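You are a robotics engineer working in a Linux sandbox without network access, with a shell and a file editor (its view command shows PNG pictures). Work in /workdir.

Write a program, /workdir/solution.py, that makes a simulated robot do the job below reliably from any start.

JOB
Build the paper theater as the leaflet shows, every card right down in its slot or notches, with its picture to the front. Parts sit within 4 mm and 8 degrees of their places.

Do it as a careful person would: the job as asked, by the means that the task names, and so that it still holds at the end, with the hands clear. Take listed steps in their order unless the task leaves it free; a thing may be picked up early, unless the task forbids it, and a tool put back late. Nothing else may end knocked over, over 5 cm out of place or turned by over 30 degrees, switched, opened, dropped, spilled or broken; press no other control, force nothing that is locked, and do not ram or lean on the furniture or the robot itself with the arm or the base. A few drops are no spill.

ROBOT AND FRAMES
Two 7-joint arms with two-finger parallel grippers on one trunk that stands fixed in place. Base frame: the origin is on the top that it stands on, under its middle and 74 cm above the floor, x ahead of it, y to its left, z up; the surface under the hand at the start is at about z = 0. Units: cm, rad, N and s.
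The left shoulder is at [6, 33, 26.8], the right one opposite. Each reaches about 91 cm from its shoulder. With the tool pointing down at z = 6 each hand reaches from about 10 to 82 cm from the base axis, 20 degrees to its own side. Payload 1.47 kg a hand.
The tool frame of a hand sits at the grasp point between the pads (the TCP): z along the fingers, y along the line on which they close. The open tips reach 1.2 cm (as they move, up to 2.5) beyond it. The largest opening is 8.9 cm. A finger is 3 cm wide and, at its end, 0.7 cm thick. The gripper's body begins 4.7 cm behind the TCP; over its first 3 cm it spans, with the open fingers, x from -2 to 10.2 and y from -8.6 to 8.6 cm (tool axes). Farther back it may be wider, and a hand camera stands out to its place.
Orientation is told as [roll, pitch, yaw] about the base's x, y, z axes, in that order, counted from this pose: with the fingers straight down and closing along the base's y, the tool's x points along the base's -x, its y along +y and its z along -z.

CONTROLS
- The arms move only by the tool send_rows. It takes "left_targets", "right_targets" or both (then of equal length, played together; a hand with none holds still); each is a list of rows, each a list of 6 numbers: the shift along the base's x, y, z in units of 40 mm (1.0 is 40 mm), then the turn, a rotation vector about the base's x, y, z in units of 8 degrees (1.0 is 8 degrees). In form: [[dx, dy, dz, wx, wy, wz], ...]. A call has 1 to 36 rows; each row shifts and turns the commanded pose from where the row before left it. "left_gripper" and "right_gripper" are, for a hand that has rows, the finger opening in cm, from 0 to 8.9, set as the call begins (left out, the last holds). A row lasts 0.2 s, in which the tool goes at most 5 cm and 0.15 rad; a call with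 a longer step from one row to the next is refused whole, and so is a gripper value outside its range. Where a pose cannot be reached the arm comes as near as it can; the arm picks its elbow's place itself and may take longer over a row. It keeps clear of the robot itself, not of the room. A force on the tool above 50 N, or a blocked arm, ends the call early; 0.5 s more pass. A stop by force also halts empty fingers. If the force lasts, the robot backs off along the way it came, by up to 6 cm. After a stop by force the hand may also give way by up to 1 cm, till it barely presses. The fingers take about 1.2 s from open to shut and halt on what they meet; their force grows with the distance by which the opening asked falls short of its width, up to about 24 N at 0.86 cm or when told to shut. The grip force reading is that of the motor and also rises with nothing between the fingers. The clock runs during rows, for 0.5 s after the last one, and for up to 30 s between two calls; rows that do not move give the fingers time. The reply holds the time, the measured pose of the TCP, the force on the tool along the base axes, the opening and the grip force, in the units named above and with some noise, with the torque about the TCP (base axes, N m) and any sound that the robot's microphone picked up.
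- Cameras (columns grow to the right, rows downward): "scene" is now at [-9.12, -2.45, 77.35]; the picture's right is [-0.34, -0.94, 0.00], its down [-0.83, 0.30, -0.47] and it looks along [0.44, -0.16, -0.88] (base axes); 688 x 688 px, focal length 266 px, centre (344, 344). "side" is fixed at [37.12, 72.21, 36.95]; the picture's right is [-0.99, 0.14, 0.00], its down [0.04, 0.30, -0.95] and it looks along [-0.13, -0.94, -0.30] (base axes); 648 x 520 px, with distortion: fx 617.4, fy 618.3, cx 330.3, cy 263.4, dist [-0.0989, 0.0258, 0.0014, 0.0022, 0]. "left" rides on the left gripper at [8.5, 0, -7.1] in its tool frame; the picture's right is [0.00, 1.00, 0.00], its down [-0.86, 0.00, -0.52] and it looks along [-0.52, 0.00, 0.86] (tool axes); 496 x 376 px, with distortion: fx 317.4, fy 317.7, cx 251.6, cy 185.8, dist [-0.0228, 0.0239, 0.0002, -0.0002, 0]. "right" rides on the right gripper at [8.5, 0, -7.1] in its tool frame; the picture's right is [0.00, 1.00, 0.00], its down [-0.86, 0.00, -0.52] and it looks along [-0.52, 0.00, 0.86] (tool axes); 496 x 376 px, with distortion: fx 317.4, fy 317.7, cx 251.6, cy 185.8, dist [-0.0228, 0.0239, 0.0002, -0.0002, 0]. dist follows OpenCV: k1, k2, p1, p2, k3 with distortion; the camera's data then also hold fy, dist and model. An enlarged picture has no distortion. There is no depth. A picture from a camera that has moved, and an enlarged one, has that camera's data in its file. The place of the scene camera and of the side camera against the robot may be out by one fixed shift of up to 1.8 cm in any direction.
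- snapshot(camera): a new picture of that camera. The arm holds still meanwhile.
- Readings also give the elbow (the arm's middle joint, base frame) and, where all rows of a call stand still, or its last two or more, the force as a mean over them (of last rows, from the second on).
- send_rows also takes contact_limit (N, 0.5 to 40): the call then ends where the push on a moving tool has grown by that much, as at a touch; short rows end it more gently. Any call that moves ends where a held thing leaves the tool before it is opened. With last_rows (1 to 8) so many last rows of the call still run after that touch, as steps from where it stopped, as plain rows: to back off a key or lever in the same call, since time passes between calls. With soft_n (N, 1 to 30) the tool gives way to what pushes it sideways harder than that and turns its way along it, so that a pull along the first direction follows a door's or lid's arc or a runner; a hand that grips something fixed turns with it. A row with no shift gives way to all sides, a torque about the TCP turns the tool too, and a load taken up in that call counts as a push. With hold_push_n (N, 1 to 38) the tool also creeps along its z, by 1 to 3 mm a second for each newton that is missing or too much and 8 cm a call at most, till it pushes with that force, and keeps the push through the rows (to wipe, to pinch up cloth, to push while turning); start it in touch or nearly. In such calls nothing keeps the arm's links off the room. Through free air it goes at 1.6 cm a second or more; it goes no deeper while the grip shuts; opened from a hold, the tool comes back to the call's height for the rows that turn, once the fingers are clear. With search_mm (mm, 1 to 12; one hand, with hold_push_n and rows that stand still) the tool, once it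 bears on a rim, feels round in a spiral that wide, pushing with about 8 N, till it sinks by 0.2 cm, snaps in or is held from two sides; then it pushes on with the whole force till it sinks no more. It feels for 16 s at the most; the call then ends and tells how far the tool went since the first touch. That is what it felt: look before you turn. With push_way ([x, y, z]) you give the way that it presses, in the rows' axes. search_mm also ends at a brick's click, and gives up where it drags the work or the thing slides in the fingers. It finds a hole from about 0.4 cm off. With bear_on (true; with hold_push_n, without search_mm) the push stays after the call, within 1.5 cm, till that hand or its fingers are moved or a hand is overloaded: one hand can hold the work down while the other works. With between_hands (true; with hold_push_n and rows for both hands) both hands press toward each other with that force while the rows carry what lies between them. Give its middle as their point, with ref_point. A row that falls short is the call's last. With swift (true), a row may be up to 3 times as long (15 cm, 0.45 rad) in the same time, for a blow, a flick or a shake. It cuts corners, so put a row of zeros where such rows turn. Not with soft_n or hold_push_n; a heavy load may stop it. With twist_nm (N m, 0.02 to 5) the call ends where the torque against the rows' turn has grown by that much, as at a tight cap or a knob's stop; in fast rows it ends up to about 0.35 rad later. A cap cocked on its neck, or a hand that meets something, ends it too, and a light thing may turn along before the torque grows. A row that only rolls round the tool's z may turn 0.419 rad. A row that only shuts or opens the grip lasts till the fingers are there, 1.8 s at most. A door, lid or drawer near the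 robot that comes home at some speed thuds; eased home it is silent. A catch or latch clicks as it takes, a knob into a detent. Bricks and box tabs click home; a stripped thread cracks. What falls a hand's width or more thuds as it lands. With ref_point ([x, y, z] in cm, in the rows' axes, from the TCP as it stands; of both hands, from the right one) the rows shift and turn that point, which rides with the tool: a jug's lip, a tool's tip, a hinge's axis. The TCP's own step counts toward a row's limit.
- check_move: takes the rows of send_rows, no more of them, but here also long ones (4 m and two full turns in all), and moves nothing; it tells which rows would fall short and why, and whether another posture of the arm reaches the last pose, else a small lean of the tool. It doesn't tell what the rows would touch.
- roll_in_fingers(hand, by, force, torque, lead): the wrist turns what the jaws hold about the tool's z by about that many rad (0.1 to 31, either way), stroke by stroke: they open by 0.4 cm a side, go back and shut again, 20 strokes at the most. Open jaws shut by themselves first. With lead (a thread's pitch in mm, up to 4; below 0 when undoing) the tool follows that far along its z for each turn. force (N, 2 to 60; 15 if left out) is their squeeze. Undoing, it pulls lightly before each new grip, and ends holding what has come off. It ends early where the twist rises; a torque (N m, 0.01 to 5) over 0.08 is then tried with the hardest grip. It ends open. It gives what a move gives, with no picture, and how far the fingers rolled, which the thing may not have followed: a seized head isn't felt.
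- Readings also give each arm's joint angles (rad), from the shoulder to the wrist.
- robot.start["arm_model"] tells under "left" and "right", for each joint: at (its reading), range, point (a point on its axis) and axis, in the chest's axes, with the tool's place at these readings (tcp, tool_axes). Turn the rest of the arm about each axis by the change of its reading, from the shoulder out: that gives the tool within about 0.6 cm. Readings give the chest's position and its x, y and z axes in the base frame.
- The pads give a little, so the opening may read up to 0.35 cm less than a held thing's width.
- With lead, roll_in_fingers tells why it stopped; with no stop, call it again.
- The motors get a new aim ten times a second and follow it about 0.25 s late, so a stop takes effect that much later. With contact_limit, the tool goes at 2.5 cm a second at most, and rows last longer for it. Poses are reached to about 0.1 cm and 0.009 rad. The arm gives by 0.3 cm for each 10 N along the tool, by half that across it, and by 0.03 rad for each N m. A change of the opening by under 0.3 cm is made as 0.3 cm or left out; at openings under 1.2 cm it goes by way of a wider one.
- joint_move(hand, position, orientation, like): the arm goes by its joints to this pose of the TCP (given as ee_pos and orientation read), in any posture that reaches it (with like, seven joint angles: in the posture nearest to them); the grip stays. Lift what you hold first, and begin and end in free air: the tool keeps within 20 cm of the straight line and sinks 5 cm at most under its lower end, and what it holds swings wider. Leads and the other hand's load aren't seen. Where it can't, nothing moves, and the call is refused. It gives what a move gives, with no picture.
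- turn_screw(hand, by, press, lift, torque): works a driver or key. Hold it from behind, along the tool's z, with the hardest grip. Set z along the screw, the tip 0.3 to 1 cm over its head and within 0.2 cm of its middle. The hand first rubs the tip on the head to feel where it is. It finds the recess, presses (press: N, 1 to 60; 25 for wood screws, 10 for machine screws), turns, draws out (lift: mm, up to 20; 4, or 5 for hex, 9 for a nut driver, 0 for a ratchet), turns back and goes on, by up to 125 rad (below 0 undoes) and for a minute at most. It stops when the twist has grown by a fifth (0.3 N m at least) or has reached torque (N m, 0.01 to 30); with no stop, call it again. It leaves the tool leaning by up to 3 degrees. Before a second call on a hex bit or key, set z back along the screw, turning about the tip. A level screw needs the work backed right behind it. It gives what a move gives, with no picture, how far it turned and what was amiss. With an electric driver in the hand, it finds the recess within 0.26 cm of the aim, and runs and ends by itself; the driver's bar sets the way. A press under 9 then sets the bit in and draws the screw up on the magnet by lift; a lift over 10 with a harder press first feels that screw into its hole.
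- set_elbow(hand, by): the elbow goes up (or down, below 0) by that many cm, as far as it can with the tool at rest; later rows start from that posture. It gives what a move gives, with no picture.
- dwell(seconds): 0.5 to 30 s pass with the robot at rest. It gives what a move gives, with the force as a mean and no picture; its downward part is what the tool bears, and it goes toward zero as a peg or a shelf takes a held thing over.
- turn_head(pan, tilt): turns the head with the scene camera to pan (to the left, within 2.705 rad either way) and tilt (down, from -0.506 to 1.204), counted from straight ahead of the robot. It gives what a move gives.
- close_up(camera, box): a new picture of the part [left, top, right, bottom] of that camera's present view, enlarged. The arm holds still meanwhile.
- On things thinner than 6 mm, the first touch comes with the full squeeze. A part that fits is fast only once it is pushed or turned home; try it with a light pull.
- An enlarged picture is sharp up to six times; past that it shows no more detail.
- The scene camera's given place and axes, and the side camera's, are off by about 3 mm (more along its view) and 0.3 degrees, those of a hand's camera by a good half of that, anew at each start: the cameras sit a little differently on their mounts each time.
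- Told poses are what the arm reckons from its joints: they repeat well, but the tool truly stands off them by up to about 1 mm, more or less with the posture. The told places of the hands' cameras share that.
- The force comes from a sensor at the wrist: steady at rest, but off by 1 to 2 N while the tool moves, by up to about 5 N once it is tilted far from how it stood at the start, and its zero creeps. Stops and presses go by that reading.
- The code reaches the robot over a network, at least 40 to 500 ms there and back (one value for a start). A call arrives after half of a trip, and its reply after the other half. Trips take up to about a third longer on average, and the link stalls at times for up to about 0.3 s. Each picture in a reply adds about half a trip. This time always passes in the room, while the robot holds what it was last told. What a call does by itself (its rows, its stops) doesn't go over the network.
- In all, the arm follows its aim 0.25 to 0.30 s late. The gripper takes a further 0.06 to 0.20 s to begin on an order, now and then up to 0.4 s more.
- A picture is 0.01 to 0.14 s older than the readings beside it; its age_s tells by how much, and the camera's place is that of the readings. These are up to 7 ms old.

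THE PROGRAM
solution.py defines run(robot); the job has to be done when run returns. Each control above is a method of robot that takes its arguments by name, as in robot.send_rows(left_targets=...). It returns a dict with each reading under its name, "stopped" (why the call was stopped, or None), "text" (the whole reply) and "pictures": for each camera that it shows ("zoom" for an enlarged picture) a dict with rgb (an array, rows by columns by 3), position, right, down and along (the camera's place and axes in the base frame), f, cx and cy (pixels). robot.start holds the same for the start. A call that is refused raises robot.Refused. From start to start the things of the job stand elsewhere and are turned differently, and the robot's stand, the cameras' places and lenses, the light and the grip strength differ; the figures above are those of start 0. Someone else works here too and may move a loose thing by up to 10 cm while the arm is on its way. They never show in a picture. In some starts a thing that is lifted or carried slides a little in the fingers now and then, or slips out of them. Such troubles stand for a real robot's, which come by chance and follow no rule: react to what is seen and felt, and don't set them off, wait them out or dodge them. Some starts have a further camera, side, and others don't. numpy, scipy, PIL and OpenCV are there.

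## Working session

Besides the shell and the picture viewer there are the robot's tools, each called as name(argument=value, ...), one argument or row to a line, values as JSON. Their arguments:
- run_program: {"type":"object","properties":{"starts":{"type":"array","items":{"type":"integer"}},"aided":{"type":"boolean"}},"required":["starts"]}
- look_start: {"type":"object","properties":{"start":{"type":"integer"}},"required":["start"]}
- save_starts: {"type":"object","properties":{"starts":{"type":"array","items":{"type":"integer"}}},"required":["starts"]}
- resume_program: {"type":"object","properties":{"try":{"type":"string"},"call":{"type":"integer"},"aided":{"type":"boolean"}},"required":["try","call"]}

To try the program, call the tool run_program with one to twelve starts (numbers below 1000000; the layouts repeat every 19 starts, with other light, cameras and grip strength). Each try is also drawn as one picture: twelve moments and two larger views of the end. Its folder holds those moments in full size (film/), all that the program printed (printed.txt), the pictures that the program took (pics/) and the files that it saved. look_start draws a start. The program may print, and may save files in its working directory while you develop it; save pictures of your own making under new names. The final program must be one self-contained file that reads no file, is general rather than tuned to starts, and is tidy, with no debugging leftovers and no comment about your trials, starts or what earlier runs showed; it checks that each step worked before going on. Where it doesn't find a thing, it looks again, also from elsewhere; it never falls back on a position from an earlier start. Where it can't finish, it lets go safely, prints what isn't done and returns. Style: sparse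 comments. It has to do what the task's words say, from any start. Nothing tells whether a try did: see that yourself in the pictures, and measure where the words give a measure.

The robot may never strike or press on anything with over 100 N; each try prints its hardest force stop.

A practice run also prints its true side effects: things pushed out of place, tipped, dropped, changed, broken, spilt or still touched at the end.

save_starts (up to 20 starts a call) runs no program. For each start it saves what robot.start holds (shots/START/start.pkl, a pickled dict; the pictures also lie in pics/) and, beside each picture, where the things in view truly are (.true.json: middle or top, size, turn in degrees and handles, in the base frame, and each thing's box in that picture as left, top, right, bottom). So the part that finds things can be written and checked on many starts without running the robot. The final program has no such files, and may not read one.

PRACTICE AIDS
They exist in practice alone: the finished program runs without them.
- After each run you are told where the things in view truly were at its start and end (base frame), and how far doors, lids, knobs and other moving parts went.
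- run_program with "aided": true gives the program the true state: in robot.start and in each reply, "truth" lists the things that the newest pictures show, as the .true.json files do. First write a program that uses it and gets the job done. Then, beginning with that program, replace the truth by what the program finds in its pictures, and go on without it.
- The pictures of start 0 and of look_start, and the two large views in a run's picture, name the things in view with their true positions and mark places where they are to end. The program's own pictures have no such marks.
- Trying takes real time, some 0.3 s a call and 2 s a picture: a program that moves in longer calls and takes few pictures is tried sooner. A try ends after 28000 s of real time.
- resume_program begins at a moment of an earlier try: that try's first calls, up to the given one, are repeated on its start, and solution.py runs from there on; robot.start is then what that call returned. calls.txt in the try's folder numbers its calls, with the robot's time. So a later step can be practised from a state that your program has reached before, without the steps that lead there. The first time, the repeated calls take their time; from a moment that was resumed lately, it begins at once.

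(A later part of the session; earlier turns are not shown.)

View /tmp/v.png

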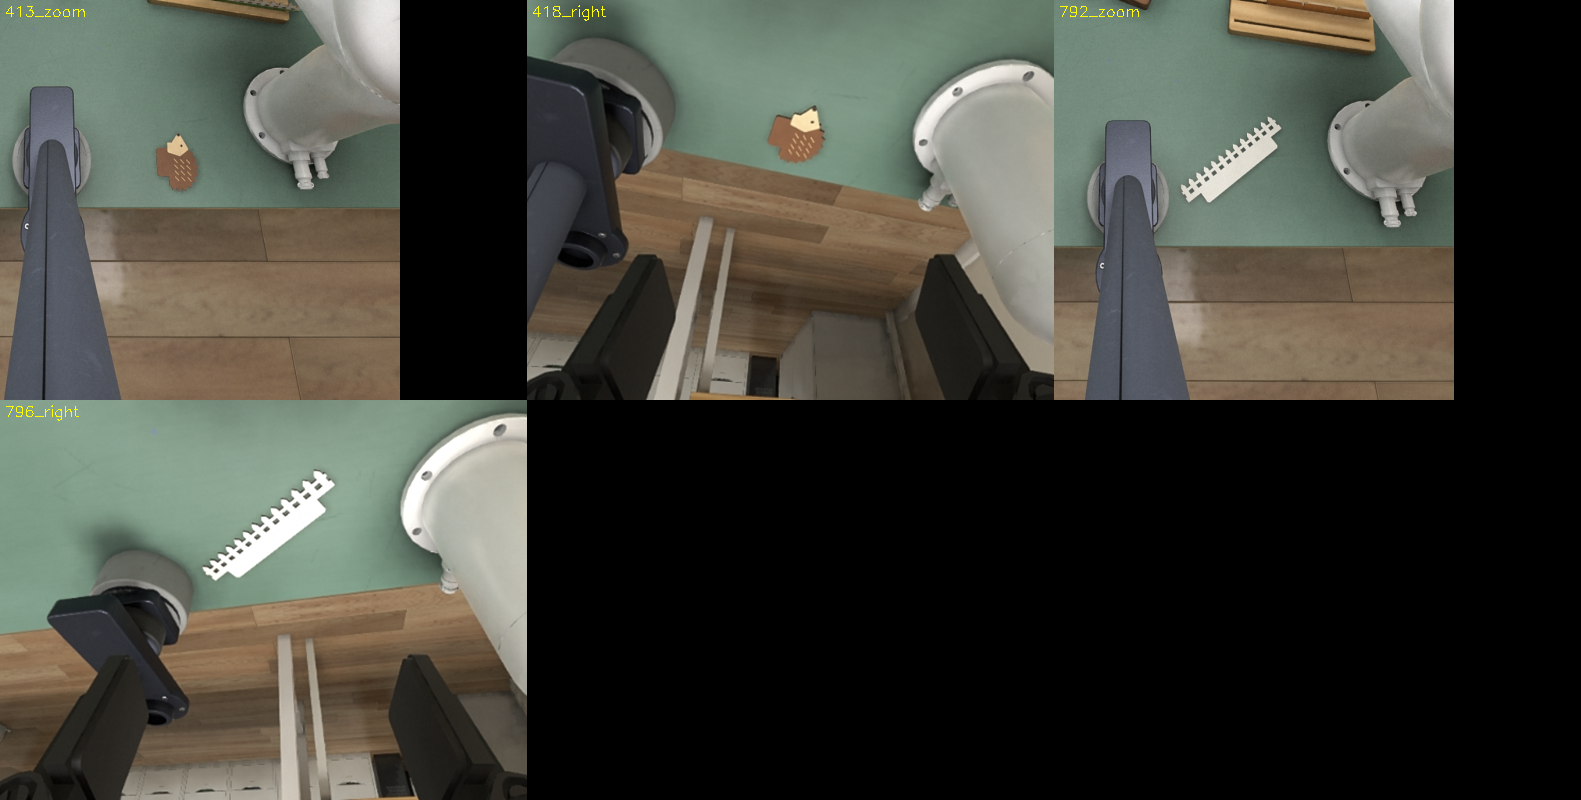

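```bash
cd /workdir && cat src/c_vision3.py
```

```text
# ---------------------------------------------------------------- getting hold of a fallen card

MAP_CELL = 0.25
MAP = np.stack(np.meshgrid(np.arange(-30, 74, MAP_CELL), np.arange(-76, 76, MAP_CELL), 0, indexing="ij"), -1)[:, :, 0]
FEET = ((0, 0, 5.7), (6, 33, 7.7), (6, -33, 7.7))
HEADINGS = 24
AWKWARD = 16
GAPE = 1.7

Grasp = namedtuple("Grasp", "cost plan tool opening")
Slide = namedtuple("Slide", "cost hand station tools opening motion")


def table_edge(overview):
    """How far forward the table's front edge lies."""
    x, y = np.arange(3, -28, -0.1), np.r_[-20:-11, 12:21]
    strange = overview.at(np.stack(np.broadcast_arrays(x[None], y[:, None], 0), -1), overview.strange)[1]
    rough = x[np.argmax(np.median(strange, axis=0) > 0)]
    edges = Edges(np.stack(np.broadcast_arrays(rough, y, 0), 1), np.tile([1.0, 0, 0], (len(y), 1)))
    _, off, shows = nearest_edges(overview.view, np.eye(4), edges, None, 0.7)
    return rough + np.median(off[shows]) if shows.any() else -np.inf


def map_cells(points):
    cells = np.rint((points[..., :2] - MAP[0, 0, :2]) / MAP_CELL).astype(int)
    return tuple(np.clip(cells[..., axis], 0, MAP.shape[axis] - 1) for axis in (0, 1))


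def distance_to(mask):
    return cv2.distanceTransform((~mask).astype(np.uint8), cv2.DIST_L2, 5) * MAP_CELL


@functools.cache
def hand_points(opening, step):
    """Points all over the gripper's surface."""
    points = []
    for box in hand_boxes(opening) + np.tile([-0.08, 0.08], 3):
        axes = [np.linspace(a, b, 2 + int((b - a) / step)) for a, b in box.reshape(3, 2)]
        grid = np.stack(np.meshgrid(*axes), -1).reshape(-1, 3)
        points.append(grid[((grid == box[0::2]) | (grid == box[1::2])).any(1)])
    return np.vstack(points)


class Terrain:
    """How high things stand on the table: the known ones, and whatever else the sightings show."""

    def __init__(self, boards, cards, sightings, fallen=np.zeros((0, 3))):
        self.boards, self.edge = boards, table_edge(sightings[0])
        bare, covered, under_card = np.zeros((3, *MAP.shape[:2]), bool)
        for sighting in sightings:
            in_sight, strange = sighting.at(MAP, sighting.strange)
            bare |= in_sight & (strange < -0.5)
            covered |= in_sight & (strange > 0.5)
        under_card[map_cells(fallen)] = True
        to_feet = np.min([norm(MAP[..., :2] - (x, y)) - radius for x, y, radius in FEET], 0)
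        things = covered & ~bare & ~grown(under_card, 13) & (to_feet > 1) & (MAP[..., 0] > self.edge + 0.8)
        things = grown(~grown(~things, 5), 5)
        tops = np.zeros(things.shape, np.float32)
        for card in cards:
            points = apply(card.berth.pose, card.fine)
            np.maximum.at(tops, map_cells(points), points[:, 2] + 0.1)
        self.heights = np.max([top_under(boards, MAP), cv2.dilate(tops, np.ones((3, 3))), 3.0 * (to_feet < 0),
                               things * np.minimum(10 + 1.2 * distance_to(~things), 27)], 0).astype(np.float32)
        self.heights[MAP[..., 0] < self.edge + 0.25] = -70
        self.highest = cv2.dilate(self.heights, cv2.getStructuringElement(cv2.MORPH_ELLIPSE, (37, 37)))

    def under(self, points):
        return self.heights[map_cells(points)]

    def around(self, points):
        return self.highest[map_cells(points)]

    def clearance(self, tools, opening, step=0.6):
        """How high the gripper is above all things, for each of its poses."""
        tools = np.asarray(tools)
        points = hand_points(opening, step) @ tools[..., :3, :3].swapaxes(-1, -2) + tools[..., None, :3, 3]
        return (points[..., 2] - self.under(points)).min(-1)


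@functools.cache
def all_grips(card):
    """The usual grips, and others all round the outline that give the pads enough to hold."""
    grips, flat = list(card.grips), card.fine[:, ::2]
    for lean in np.radians(np.arange(-165, 181, 15)):
        axes = np.array([(math.cos(lean), -math.sin(lean)), (-math.sin(lean), -math.cos(lean))])
        across, along = axes @ flat.T
        for aside in np.linspace(across.min() + 0.7, across.max() - 0.7, 2 * int(np.ptp(across) / 2.4) + 1):
            beneath = along[np.abs(across - aside) < 1.4]
            for depth in (2.1, 1.6, 1.2):
                tip = beneath.min() + depth
                area, (u, z) = 0.04 * (beneath < tip).sum(), (aside, tip) @ axes
                leverage = abs(aside - axes[0] @ card.centre[::2])
                if area > 1.2:
                    grips.append(Grip(u, z, lean, 1.5 + 2 * min(abs(lean), 1.5) + 0.25 * leverage
                                      + 0.8 * short_of(area, 4) + 1.5 * short_of(depth, 2)))
    body = hand_boxes(1)[14:]
    return [grip for grip in grips
            if max(box_distance(body, apply(holding(grip, flip), card.points)) for flip in (0, np.pi)) > 0.3]


def cheapest_ways(costs, start, turn_length):
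    """From a start in a grid of costs by heading, x and y: the cost of getting to each node, and the node before."""
    nodes = np.arange(costs.size).reshape(costs.shape)
    links = []
    for step in ((1, 0, 0), (0, 1, 0), (0, 0, 1), (0, 1, 1), (0, 1, -1)):
        weights = (costs + np.roll(costs, step, (0, 1, 2))) / 2 * (turn_length if step[0] else math.hypot(*step))
        usable = np.isfinite(weights)
        links.append((weights[usable], nodes[usable], np.roll(nodes, step, (0, 1, 2))[usable]))
    weights, heads, tails = map(np.concatenate, zip(*links))
    graph = csr_matrix((weights, (heads, tails)), (costs.size,) * 2)
    totals, before = dijkstra(graph, directed=False, indices=nodes[start], return_predecessors=True)
    return totals.reshape(costs.shape), before


class Salvage:
    """Plans for a card that lies at some pose: to take it by its faces, or to slide it to the table's edge for that."""

    def __init__(self, planner, card, pose, terrain, failed):
        self.planner, self.card, self.pose, self.terrain, self.failed = planner, card, pose, terrain, failed
        self.centre = apply(pose, card.centre)
        self.landing = functools.cache(self.best_landing)

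    def best_landing(self, hand, grip, flip):
        hold = holding(grip, flip)
        if abs(grip.lean) > deg(80) or hold[0, 2] < -0.1:
            return Landing(AWKWARD, None, None, None)
        return self.planner.landing(self.card, hand, hold, self.card.seats, self.card.rests, AWKWARD)

    def hand_cost(self, hand):
        return 0.06 * norm(self.centre - self.planner.arms[hand].points[0])

    def doubt(self, hand, tool):
        """What speaks against a tool pose because ones like it have failed."""
        return sum((4 + 2 * (hand == its_hand)) * are_close(tool, other, 2.5, 0.4) for its_hand, other in self.failed)

    def approach(self, hand, tool, card_pose, opening):
        """The station for moving the open fingers over a card's edge; its cost tells of any crowding."""
        points = apply(card_pose, self.card.points)
        local = apply(inverse(tool), points)
        back = tool @ shift(z=local[np.abs(local[:, 0]) < 2, 2].min() - TIP - 1.2)
        way = [tool, (tool + back) / 2] + [shift(z=up) @ back for up in (0, 2, 5, 9, 14)]
        gap = self.terrain.clearance(way, opening).min()
        if gap < 0 or min(box_distance(hand_boxes(opening), apply(inverse(pose), points)) for pose in way) < 0.35:
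            return Station(99, back, None)
        station = self.planner.station(hand, back, max(CRUISE + 5 - back[2, 3], 5), self.terrain, [tool])
        return station._replace(cost=station.cost + 8 * short_of(gap, 0.3))

    def grasp(self):
        """The best way to take the card as it lies; one that leads to no berth is awkward."""
        options = []
        for grip in all_grips(self.card):
            for flip in (0, np.pi):
                hold = holding(grip, flip)
                cost = grip.cost + AWKWARD * (abs(grip.lean) > deg(80) or hold[0, 2] < -0.1)
                for pitch, opening in ((0, GAPE), (20, GAPE + 0.2), (-20, GAPE + 0.2), (40, GAPE + 0.5), (-40, GAPE + 0.5)):
                    tool = self.pose @ inverse(hold) @ shift(z=TIP - 0.6) @ turn(x=deg(pitch)) @ shift(z=0.6 - TIP)
                    if tool[2, 2] < 0.3 and self.terrain.clearance(tool, opening, 20) > 0:
                        options += [(cost + (pitch / 16) ** 2 + self.hand_cost(hand) + self.doubt(hand, tool),
                                     hand, grip, flip, tool, opening) for hand in HANDS]
        best = Grasp(TOO_COSTLY, None, None, None)
        for cost, hand, grip, flip, tool, opening in sorted(options, key=lambda option: option[0])[:600]:
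            if cost + 1 >= best.cost:
                break
            pick = self.approach(hand, tool, self.pose, opening)
            if cost + pick.cost < best.cost:
                landing = self.landing(hand, grip, flip)
                cost += pick.cost + (landing.cost if cost < AWKWARD or landing.berth else 0)
                plan = Plan(cost, hand, holding(grip, flip), pick, landing)
                best = min(best, Grasp(cost, plan, tool, opening), key=by_cost)
        return best

    def edge_goals(self, hand):
        """Poses of the card, part way over the table's edge, at which a level hand takes it well; y is left open."""
        goals, leans = [], set()
        for grip in sorted(all_grips(self.card), key=by_cost):
            for flip in (0, np.pi):
                hold = holding(grip, flip)
                face_up = hold[1, 1] * self.pose[2, 1]
                tool = (shift(self.terrain.edge - 0.3, 0, HALF_THICK) @ turn(y=np.pi / 2)
                        @ turn(z=math.copysign(np.pi / 2, face_up)) @ shift(z=-TIP))
                firm = apply(tool @ hold, self.card.centre)[0] > self.terrain.edge + 0.8
                if firm and len(goals) < 4 and grip.lean not in leans and self.landing(hand, grip, flip).berth:
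                    leans.add(grip.lean)
                    goals.append((grip.cost + self.landing(hand, grip, flip).cost, tool, tool @ hold))
        return goals

    def sliding_costs(self, nodes):
        """What it costs to have the card at nodes of the map, by its heading, and how much of it is on obstacles."""
        terrain, rim = self.terrain, apply(self.pose, self.card.points)
        blocked = terrain.heights > 0.3
        for board in terrain.boards:
            if rim[:, 2].min() > board.top - 0.3 and top_under([board], self.centre):
                blocked &= (top_under([board], MAP) == 0) | (terrain.heights > board.top + 0.3)
        nearness = short_of(distance_to(blocked), 1.6) ** 2 + 3 * blocked
        overlaps = np.zeros((2, HEADINGS, *blocked[nodes].shape))
        for k in range(HEADINGS):
            footprint = np.zeros((101, 101), np.float32)
            flat = apply(turn(z=2 * np.pi * k / HEADINGS) @ shift(*-self.centre) @ self.pose, self.card.fine)
            footprint[tuple(np.rint(flat[:, :2].T / MAP_CELL).astype(int) + 50)] = MAP_CELL ** 2
            overlaps[:, k] = [cv2.filter2D(np.float32(field), -1, footprint)[nodes] for field in (blocked, nearness)]
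        inside = MAP[nodes][..., 0] - terrain.edge
        costs = (1 + np.maximum(overlaps[1], 0) + 0.3 * short_of(distance_to(terrain.heights > 6)[nodes], 8)
                 + 0.4 * short_of(norm(MAP[nodes] - (2, 0, 0)), 13) + 2 * short_of(inside, 4) + np.where(inside > 0.2, 0, np.inf))
        costs[:, [0, -1]] = costs[:, :, [0, -1]] = np.inf
        return costs, overlaps[0]

    def way_to_edge(self):
        """Motions that take the card, about a cm at a time, along the best way to the table's edge."""
        cell = map_cells(self.centre)
        nodes = tuple(slice(index % 4, None, 4) for index in cell)
        start, places = (0, cell[0] // 4, cell[1] // 4), MAP[nodes][..., :2]
        costs, overlap = self.sliding_costs(nodes)
        costs[overlap > 0.3 + overlap[start] * (norm(places - self.centre[:2]) < 9)] = np.inf
        totals, before = cheapest_ways(costs, start, 2 * np.pi / HEADINGS * (2 + self.card.half_width / 3))
        ends = []
        for hand in HANDS:
            for cost, tool, goal in self.edge_goals(hand):
                x, y, _ = apply(goal, self.card.centre)
                heading = wrap(yaw_of(goal) - yaw_of(self.pose))
                k, row = round(heading * HEADINGS / 2 / np.pi) % HEADINGS, np.abs(places[:, 0, 0] - x - 0.3).argmin()
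                for column in np.flatnonzero(np.isfinite(totals[k, row]) & (places[0, :, 1] * self.planner.arms[hand].side > 0)):
                    along = shift(y=places[0, column, 1] - y)
                    off_middle = abs(along[1, 3]) - 16
                    ends.append((totals[k, row, column] + 8 * cost + 0.5 * off_middle ** 2, hand, along @ tool, along @ goal, heading, (k, row, column)))
        for _, hand, tool, goal, heading, node in sorted(ends, key=lambda end: end[0])[:60]:
            if self.approach(hand, tool, goal, GAPE).cost + self.doubt(hand, tool) < 6:
                way, index = [(heading, *apply(goal, self.card.centre)[:2])], np.ravel_multi_index(node, costs.shape)
                while (index := before[index]) >= 0:
                    k, row, column = np.unravel_index(index, costs.shape)
                    way.append((2 * np.pi * k / HEADINGS, *places[row, column]))
                way = np.array(way[:max(len(way) - 1, 1)] + [(0, *self.centre[:2])])[::-1]
                way[:, 0] = np.unwrap(way[:, 0])
                way[1:-1] = gaussian_filter1d(way, 1.5, axis=0, mode="nearest")[1:-1]
                return np.array([planar(x, y, yaw) @ shift(*-self.centre[:2]) for yaw, x, y in way])
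        return None

    def presses(self):
        """Ways for both fingertips to bear on the card: their cost, the tool's pose, its opening and the two spots."""
        card = self.card
        firm = cv2.erode(np.pad(card.mask, 50), np.ones((6, 6)))
        for opening, angle in itertools.product((0, 2.5, 6), np.radians(np.arange(0, 360, 30))):
            apart = (opening / 2 + 0.36) * np.array([math.cos(angle), 0, math.sin(angle)])
            pairs = card.inside[:, None] + [apart, -apart]
            columns, rows = np.rint(pairs[..., ::2] * 10 + (150, 50)).astype(int).T
            spots = apply(self.pose, pairs[firm[rows, columns].all(0)]) + (0, 0, HALF_THICK)
            hollow = (spots[..., 2] - self.terrain.under(spots)).max(1) - 2 * HALF_THICK
            costs = 0.3 * norm(spots.mean(1) - self.centre) + 3 * short_of(-hollow, -0.15)
            usable = np.flatnonzero((hollow < 1.3) & (np.ptp(spots[..., 2], axis=1) < 0.2))
            for k in {*spread_over(usable, 7), usable[costs[usable].argmin()]} if len(usable) else ():
                x, y, _ = spots[k, 0] - spots[k, 1]
                for lean in np.radians([0, 25, -25]):
                    tool = (shift(*spots[k].mean(0)) @ turn(z=math.atan2(y, x) - np.pi / 2) @ turn(y=lean)
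                            @ shift(-1.3 * np.sign(lean)) @ TOOL_DOWN @ shift(z=-TIP))
                    yield costs[k] + 6 * abs(lean), tool, opening, spots[k]

    def slide(self):
        """The best press for sliding the card some way; the last bit, to the very edge, is a slide of its own."""
        motions = self.way_to_edge() if abs(self.pose[2, 1]) > 0.75 else None
        if motions is None:
            return None
        if len(motions) > 9:
            motions = motions[:-4]
        if abs(self.pose[2, 1]) < 0.997:
            clear = [self.terrain.under(apply(motion @ self.pose, self.card.points)).max() < 0.3 for motion in motions]
            motions = motions[:np.argmax(clear + [True]) + 4]
        options = []
        for cost, tool, opening, spots in self.presses():
            levels = self.terrain.under(spots @ motions[:, :3, :3].swapaxes(1, 2) + motions[:, None, :3, 3] - (0.3, 0, 0))
            going = (np.abs(levels - levels[0]).max(1) < 0.2) & (self.terrain.clearance(motions @ shift(z=0.5) @ tool, opening, 1.6) > 0)
            reach = np.argmin(np.r_[going, False])
            for count in {reach, reach // 2, reach // 4} - {0, 1}:
                # Shut fingers slide a card best, but only spread ones turn it.
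                turning = max(abs(yaw_of(motion)) for motion in motions[:count])
                left_out = 12 * (1 - count / len(motions)) + 8 / count + (3 + 3 / (1 + opening) if opening else 24 * turning)
                options += [(cost + left_out + self.hand_cost(hand) + self.doubt(hand, tool), hand, motions[:count], tool, opening)
                            for hand in HANDS]
        best = Slide(TOO_COSTLY, *[None] * 5)
        for cost, hand, motions, tool, opening in sorted(options, key=lambda option: option[0])[:200]:
            if cost + 1 >= best.cost:
                break
            tools = motions @ tool
            if self.terrain.clearance(shift(z=0.5) @ tools, opening).min() > 0:
                station = self.planner.station(hand, tool, CRUISE + 3 - tool[2, 3], self.terrain, tools[::-3][::-1])
                best = min(best, Slide(cost + station.cost, hand, station, tools, opening, motions[-1]), key=by_cost)
        return best if best.hand else None


def laying_station(planner, terrain, card, hand, hold):
    """The station for setting a held card down aslant where the table is bare, so that it comes to lie flat."""
    room = distance_to((terrain.heights > 0.3) | (terrain.heights < 0))
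    points, options = apply(hold, card.points), []
    for yaw, tilt in itertools.product(np.radians(np.arange(0, 360, 30)), (deg(45), -deg(45))):
        tool = turn(z=yaw) @ turn(x=tilt) @ TOOL_DOWN
        lowest = apply(tool, np.vstack([points, hand_points(3, 20)]))[:, 2].min()
        tool = shift(*-apply(tool @ hold, card.centre)[:2], 0.5 - lowest) @ tool
        lying = apply(tool, points * (1, 1, 1.4) - (0, 0, 0.4 * points[:, 2].max()))
        for x, y in itertools.product(range(4, 25, 4), range(-24, 25, 4)):
            crowding = short_of(room[map_cells(lying + (x, y, 0))].min(), 4)
            options.append((crowding ** 2 + 0.1 * math.hypot(x - 8, y - 16 * planner.arms[hand].side), shift(x, y) @ tool))
    best = Station(TOO_COSTLY, None, None)
    for cost, tool in sorted(options, key=lambda option: option[0]):
        if cost + 1 >= best.cost:
            break
        away = tool @ shift(z=-7)
        if terrain.clearance([tool, away, shift(z=4) @ tool], 3).min() > 0:
            station = planner.station(hand, tool, CRUISE, terrain, [away])
            best = min(best, station._replace(cost=cost + station.cost), key=by_cost)
    if best.posture is None:
        raise Trouble("there is no room to lay the card down")
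    return best
```

```bash
cd /workdir; ls; wc -l src/*; cat dev/mk.py; cat dev/wrap.py
```

```text
bak
dev
keep
pics
runs
shots
solution.py
src
start0
   314 src/a_kit.py
   344 src/b_arm.py
   369 src/c_vision.py
   275 src/c_vision2.py
   312 src/c_vision3.py
   117 src/d_rig.py
   668 src/e_job.py
  2399 total
#!/usr/bin/env python3
# mk.py [final] [cards=0,1] [resume=run:call] [extra=file]
import sys,glob,pickle,base64
code=''.join(open(f).read() for f in sorted(glob.glob('/workdir/src/*.py')))
a=dict(x.split('=',1) if '=' in x else (x,1) for x in sys.argv[1:])
if 'final' not in a:
    code+=open('/workdir/dev/wrap.py').read()
    if 'cards' in a: code+="DEV['cards']=[%s]\n"%a['cards']
    if 'resume' in a:
        run,call=a['resume'].split(':'); d=pickle.load(open(f'/workdir/runs/{run}/log.pkl','rb'))
        code+="DEV['resume']=%r\nDEV['start']=%r\n"%(base64.b64encode(d['states'][int(call)]),base64.b64encode(pickle.dumps({k:d['start'][k] for k in ('arm_model',)})))
        code+="DEV['ov']=%r\n"%base64.b64encode(pickle.dumps(d['ov']))
    if 'extra' in a: code+=''.join(open(f).read() for f in a['extra'].split(','))
    if 'py' in a: code+=a['py']+'\n'
compile(code,'solution.py','exec'); open('/workdir/solution.py','w').write(code); print(len(code.splitlines()),'lines')


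# ======== development wrapper (not part of the final program)
import pickle, traceback, time, base64
np.set_printoptions(precision=3, suppress=True, linewidth=220)
DEV = dict(cards=None, resume=None, extra=None)
class Proxy:
    def __init__(s, robot):
        s._r = robot; s.start = robot.start; s.Refused = robot.Refused; s.log = []; s.t = 0; s.truth = {}; s.n = 0; s.npic = 0
    def __getattr__(s, name):
        def f(**k):
            s.n += 1
            try: r = getattr(s._r, name)(**k)
            except s.Refused as e:
                print('   REFUSED #%d' % s.n, name, k.get('hand'), np.round(k.get('like', 0), 2), e); s.log.append((s.n, name, k, {'refused': str(e)})); raise
            s.t = r.get('t', s.t)
            s.npic += len(r.get('pictures') or {})
            slim = {a: b for a, b in r.items() if a != 'pictures'}
            slim['pictures'] = {c: {a: b for a, b in p.items() if a != 'rgb'} for c, p in (r.get('pictures') or {}).items()}
            s.log.append((s.n, name, k, slim))
            if r.get('stopped') and 'as much as was asked' not in r['stopped']: print('   STOP #%d' % s.n, name, r['stopped'][:200])
            for key in r:
                if 'out of reach' in key: print('   SHORT #%d' % s.n, r[key][:150])
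                if 'sound' in key or 'hear' in key: print('   SOUND #%d' % s.n, key, r[key])
            return r
        return f
def boards(b): return dict(base=b.base, sky=b.holders[0], arch=b.holders[1])
def fp(p): return '(%.2f %.2f %.2f°)' % (p[0, 3], p[1, 3], math.degrees(yaw_of(p)))
def wrap_method(cls, name, after):
    orig = getattr(cls, name)
    def f(self, *a, **k):
        try: r = orig(self, *a, **k)
        except Exception as e:
            if not hasattr(e, 'told'): e.told = 1; print('   ! #%d %s: %s %s' % (PX.n, name, type(e).__name__, e))
            raise
        if after: after(self, r, *a, **k)
        return r
    setattr(cls, name, f)
_fit_board, _fit_card, _camera_fix = fit_board, fit_card, camera_fix
LAST = {}; FITS = []
def fit_board(view, board, pose, cards, reach):
    r = _fit_board(view, board, pose, cards, reach); LAST['b'] = (r, inverse(pose) @ r.pose, reach)
    FITS.append(('board', PX.npic, [k for k, b in boards(BD).items() if b is board][0], view.pose, pose, [(c.name, l) for c, l in cards], reach, tuple(r), np.packbits(view.clear))); return r
def fit_card(view, card, pose, *a, **k):
    r = _fit_card(view, card, pose, *a, **k); LAST['c'] = r if LAST.get('cn') != PX.n or r.quality > LAST['c'].quality else LAST['c']; LAST['cn'] = PX.n
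    FITS.append(('card', PX.npic, card.name, view.pose, pose, a, k, tuple(r), np.packbits(view.clear))); return r
def camera_fix(*a):
    r = _camera_fix(*a); print('  camera_fix', r[0][:3, 3], rotvec(r[0]) * 1000, fp(r[1].pose), 'q%.2f n%d' % r[1][1:]); return r
def _look(self, r, hand, board, *a, **k):
    f, d, reach = LAST['b']; print('  #%d look %s q%.2f n%d reach %g d%s' % (PX.n, fp(board.pose), f.quality, f.count, reach, fp(d)))
def _show(self, r, *a):
    d = inverse(self.plan.hold) @ self.hold; print('  #%d show q%.2f d' % (PX.n, LAST['c'].quality), d[[0, 2], 3], '%.2f°' % math.degrees(rotvec(d)[1]), 'raw', np.round((inverse(self.rig.tool(self.hand) @ self.plan.hold) @ LAST['c'].pose)[[0, 2], 3], 2))
def _plan(self, p, card, *a):
    LAST['hold'] = p.hold; t = inverse(p.hold)
    print('== %s #%d t%.0f %s cost %.1f lean %.0f u %.1f' % (card.name, PX.n, PX.t, p.hand, p.cost, math.degrees(math.atan2(-t[0, 2], -t[2, 2])), t[0, 3]))
    STATES[PX.n] = snapshot_state(BD)
STATES = {}
def berth_state(b, c, berth):
    if berth is None: return None
    if berth in c.seats + c.rests: return (c.seats + c.rests).index(berth)
    return (b.boards.index(berth.board), berth.local, berth.depth)
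def berth_from(b, c, s):
    return None if s is None else (c.seats + c.rests)[s] if isinstance(s, int) else Berth(b.boards[s[0]], s[1], s[2])
OV = {}
def snapshot_state(b):
    cur = LAST.get('cur', b.cards[0])
    if b.overview is not None and not OV:
        v = b.overview.view
        OV.update(view={k: x for k, x in v.__dict__.items() if k not in ('rgb', 'clear')}, jpg=cv2.imencode('.jpg', v.rgb.astype(np.uint8), [1, 93])[1], boards=[x.pose for x in b.boards], joints={h: b.rig.joints(h) for h in HANDS})
    return pickle.dumps(dict(boards={k: v.pose for k, v in boards(b).items()}, cards=[(berth_state(b, c, c.berth), c.home, c.facing_known) for c in b.cards], mount=b.mount_error, head=b.head_error,
        trail=b.trail, cur=b.cards.index(cur), origin=berth_state(b, cur, b.tried.origin), headview={k: (v if k not in ('rgb', 'clear') else None) for k, v in b.rig.head.__dict__.items()}))
def restore_state(b, blob):
    d = pickle.loads(base64.b64decode(blob)); OV.update(pickle.loads(base64.b64decode(DEV['ov'])))
    v = View(dict(PX.start['pictures']['scene'], rgb=cv2.imdecode(OV['jpg'], 1))); v.__dict__.update(OV['view'])
    for x, p in zip(b.boards, OV['boards']): x.pose = p
    joints = b.rig.joints; b.rig.joints = lambda h: OV['joints'][h]; b.overview = b.sighting(v, np.array([25, 0, 0])); b.rig.joints = joints
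    for k, v in d['boards'].items(): boards(b)[k].pose = v
    for c, (s, home, fk) in zip(b.cards, d['cards']): c.berth, c.home, c.facing_known = berth_from(b, c, s), home, fk
    b.mount_error, b.head_error, b.trail = d['mount'], d['head'], d['trail']
    cur = b.cards[d['cur']]; DEV['first'] = d['cur']; DEV['origin'] = (cur, berth_from(b, cur, d['origin']))
    b.rig.head = View(PX.start['pictures']['scene']); b.rig.head.__dict__.update({k: v for k, v in d['headview'].items() if v is not None})
_line = Rig.line
def line(self, hand, poses, pace=2.5, limit=None, rest=0):
    r = _line(self, hand, poses, pace, limit, rest)
    if pace < 0.3 or not r:
        hold = BD.hold if BD.card is not None else np.eye(4)
        e = inverse(poses[-1] @ hold) @ self.tool(hand) @ hold
        print('    #%d line %s z%.2f err' % (PX.n, 'ok  ' if r else 'STOP', (self.tool(hand) @ hold)[2, 3]), np.round(e[:3, 3], 2), np.round(rotvec(e) * 1000), 'F', self.state[hand + '_ft_force'], self.opening(hand), limit)
    return r
Rig.line = line
_swing = Rig.swing
def swing(self, hand, pose, posture):
    r = _swing(self, hand, pose, posture); d = self.joints(hand) - posture
    if np.abs(d).max() > 0.4: print('    #%d swing posture off' % PX.n, d)
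    return r
Rig.swing = swing
wrap_method(Builder, 'look', _look); wrap_method(Builder, 'show', _show); wrap_method(Planner, 'plan', _plan)
wrap_method(Builder, 'search', lambda s, r, v, b: r and print('  #%d found' % PX.n, b.name, fp(b.pose)))
wrap_method(Builder, 'calibrate', lambda s, r, h: print('  head', h, apply(s.head_error[h], (15, 0, 29)) - (15, 0, 29), rotvec(s.head_error[h]) * 1000))
for _n in ('advance', 'calibrate_mount', 'find'): wrap_method(Builder, _n, None)
wrap_method(Builder, 'feed_in', lambda s, r, *a: print('  fed %.2f' % r))
wrap_method(Builder, 'press_home', lambda s, r, *a: print('  pressed %.2f' % r))
wrap_method(Planner, 'press_plan', lambda s, r, *a: print('  press with', r[0], 'yaw %.0f cost %.1f' % (math.degrees(yaw_of(inverse(r[1]) @ TOOL_DOWN)), r[2].cost)))
def pose_text(card, p): return 'c(%.1f %.1f %.1f) n%s up%s' % (*apply(p, card.centre), np.round(p[:3, 1], 2), np.round(p[:3, 2], 2))
TRUE = {}
def true_text(card):
    key = 'notched rail' if 'rail' in card.name else card.name; ts = [t for t in BD.rig.state.get('truth', []) if t['name'].startswith(key)]
    return ' '.join('T%s y%.0f t%.0f' % (t['centre'], t['yaw'], t['tilt']) for t in ts)
_verdict = Hunt.verdict
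def verdict(self, *a):
    t = time.process_time(); r = _verdict(self, *a)
    print('  #%d verdict n%d r%.2f l%.2f' % (PX.n, len(self.sightings), *r[1:]), pose_text(self.card, r[0]), 'mid', np.round(apply(r[0], (0, 0, self.card.height / 2)), 1), true_text(self.card)); FITS.append(('verdict', PX.npic, self.card.name, r, [s.view.pose for s in self.sightings])); return r
Hunt.verdict = verdict
_recover = Builder.recover
def recover(self, card):
    STATES[PX.n] = snapshot_state(self); print('>> recover %s #%d t%.0f' % (card.name, PX.n, PX.t)); _recover(self, card)
    if card.berth: print('  berth', card.berth.board.name, fp(card.berth.local), card.facing_known)
Builder.recover = recover
def _grasp(self, g):
    if not g.plan: return print('  no grasp')
    h = inverse(g.plan.hold); print('  grasp %s c%.1f lean %.0f tip(%.1f %.1f) pitch %.0f z%s -> %s' % (g.plan.hand, g.cost, math.degrees(math.atan2(-h[0, 2], -h[2, 2])), *apply(h, (0, 0, TIP))[::2], math.degrees(math.asin((inverse(self.pose) @ g.tool)[1, 2])), np.round(g.tool[:3, 2], 2), g.plan.landing.berth and g.plan.landing.berth.board.name))
wrap_method(Salvage, 'grasp', _grasp)
wrap_method(Salvage, 'slide', lambda s, r: print('  slide', r and '%s c%.1f n%d o%.1f lean %.0f edge %.2f to %s' % (r.hand, r.cost, len(r.tools), r.opening, math.degrees(math.acos(min(1, -r.tools[0][2, 2]))), s.terrain.edge, pose_text(s.card, r.motion @ s.pose))))
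wrap_method(Rig, 'wipe', lambda s, r, h, p, f: print('    #%d wiped err' % PX.n, np.round((s.tool(h) - p[-1])[:3, 3], 2), np.round(rotvec(s.tool(h) @ inverse(p[-1])) * 1000), 'F', s.state[h + '_ft_force']))
wrap_method(Builder, 'lay_down', lambda s, r: print('  #%d laid down' % PX.n, s.trail[0]))
wrap_method(Builder, 'shut_on', lambda s, r, c, h, *a: s.tried.poses and print('  #%d shut' % PX.n, r, s.rig.opening(h), s.rig.state[h + '_ft_force']))
wrap_method(Builder, 'survey', lambda s, r: print('  edge %.2f' % table_edge(s.overview)))
_pict = shows_a_picture
def shows_a_picture(view, card, pose):
    r = _pict(view, card, pose); print('    picture', r, 'front toward camera', view.eye(pose)[1] < 0); return r
_marks = rim_marks; MARKS = {}
def rim_marks(view, card, others):
    r = _marks(view, card, others); MARKS.setdefault(card.name, []).extend(r); return r
def _astray(self, r):
    print('  #%d inspected' % PX.n, ' '.join('%s %.2f/%d' % (k.split()[0], np.mean(v or [0]), len(v)) for k, v in MARKS.items()), '! ASTRAY %s' % [c.name for c in r] if r else ''); MARKS.clear()
    if r and 'truth' in self.rig.state: report(self.rig.state['truth'], 'NOW')
wrap_method(Builder, 'astray', _astray)
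def report(truth, tag='TRUTH'):
    b = [t for t in truth if t['name'] == 'theater base']
    if not b: return print('NO BASE IN TRUTH')
    pose = planar(*b[0]['centre'][:2], deg(b[0]['yaw'])); out = []; bad = 0
    mine = BD.base.pose
    if mine is not None and abs(wrap(yaw_of(mine) - yaw_of(pose))) < deg(0.7) and norm((mine - pose)[:2, 3]) < 0.15: pose = planar(*b[0]['centre'][:2], yaw_of(mine))
    for c in BD.cards:
        want = apply(c.seats[0].local, (0, 0, c.height / 2)); key = 'notched rail' if 'rail' in c.name else c.name
        ts = [t for t in truth if t['name'].startswith(key)]
        if not ts: out.append(c.name + ' ?'); continue
        t = min(ts, key=lambda t: norm(apply(inverse(pose), t['centre']) - want)); e = apply(inverse(pose), t['centre']) - want
        a = math.degrees(wrap(deg(t['yaw']) - yaw_of(pose @ c.seats[0].local))); a = (a + 90) % 180 - 90 if 'rail' in c.name else a
        ok = norm(e) < 0.4 and abs(a) < 8 and t['tilt'] < 8; bad += not ok
        out.append('%s%s %.2f %.2f %.2f y%.0f t%d' % ('' if ok else 'BAD ', c.name.split()[0], *e, a, t['tilt']))
    print(tag + ' bad=%d:' % bad, ' | '.join(out))
_init = Builder.__init__
def init(self, robot):
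    global BD
    _init(self, robot); BD = self
    if DEV['resume']:
        restore_state(self, DEV['resume']); self.prepare = lambda: None
Builder.__init__ = init
_advance = Builder.advance
def advance(self, card):
    if card.home or (DEV['cards'] is not None and self.cards.index(card) not in DEV['cards']): return True
    LAST['cur'] = card
    if DEV.get('origin') and DEV['origin'][0] is card: self.tried.origin = DEV.pop('origin')[1] or self.tried.origin
    r = _advance(self, card)
    if r and DEV['extra']: DEV['extra'](self, card)
    return r
Builder.advance = advance
_run = run
def run(robot):
    global PX
    PX = Proxy(robot)
    if DEV['resume'] and 'arm_model' not in robot.start: PX.start = {**pickle.loads(base64.b64decode(DEV['start'])), **{k: v for k, v in robot.start.items() if k != 'pictures'}}
    if DEV['resume']: PX.start = dict(PX.start); PX.start['pictures'] = {'scene': dict(rgb=np.zeros((688, 688, 3), np.uint8), right=[1,0,0], down=[0,1,0], along=[0,0,1], position=[0,0,0], f=1, cx=1, cy=1)}
    t0 = time.process_time(); import sys; out = sys.stdout; sys.stdout = open('log.txt', 'w', buffering=1)
    try: _run(PX)
    except Trouble as e: print('GAVE UP', e)
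    except Exception: traceback.print_exc(file=__import__('sys').stdout)
    finally:
        try:
            BD.head_view(apply(BD.base.pose, corners((-12, 12, -10, 10, 0, 17))), 'left')
            if 'truth' in BD.rig.state: report(BD.rig.state['truth'])
        except Exception: traceback.print_exc(file=__import__('sys').stdout)
        print('END t%.0f calls %d pics %d cpu %.0f' % (PX.t, PX.n, PX.npic, time.process_time() - t0))
        sys.stdout = out; print(' '.join(l[:60].strip() for l in open('log.txt') if l.startswith(('TRUTH bad', 'Not fin', 'Traceback', 'END')))[:200])
        pickle.dump(dict(log=PX.log, states=STATES, ov=OV, fits=FITS, start={k: v for k, v in PX.start.items() if k != 'pictures'}), open('log.pkl', 'wb'))
```

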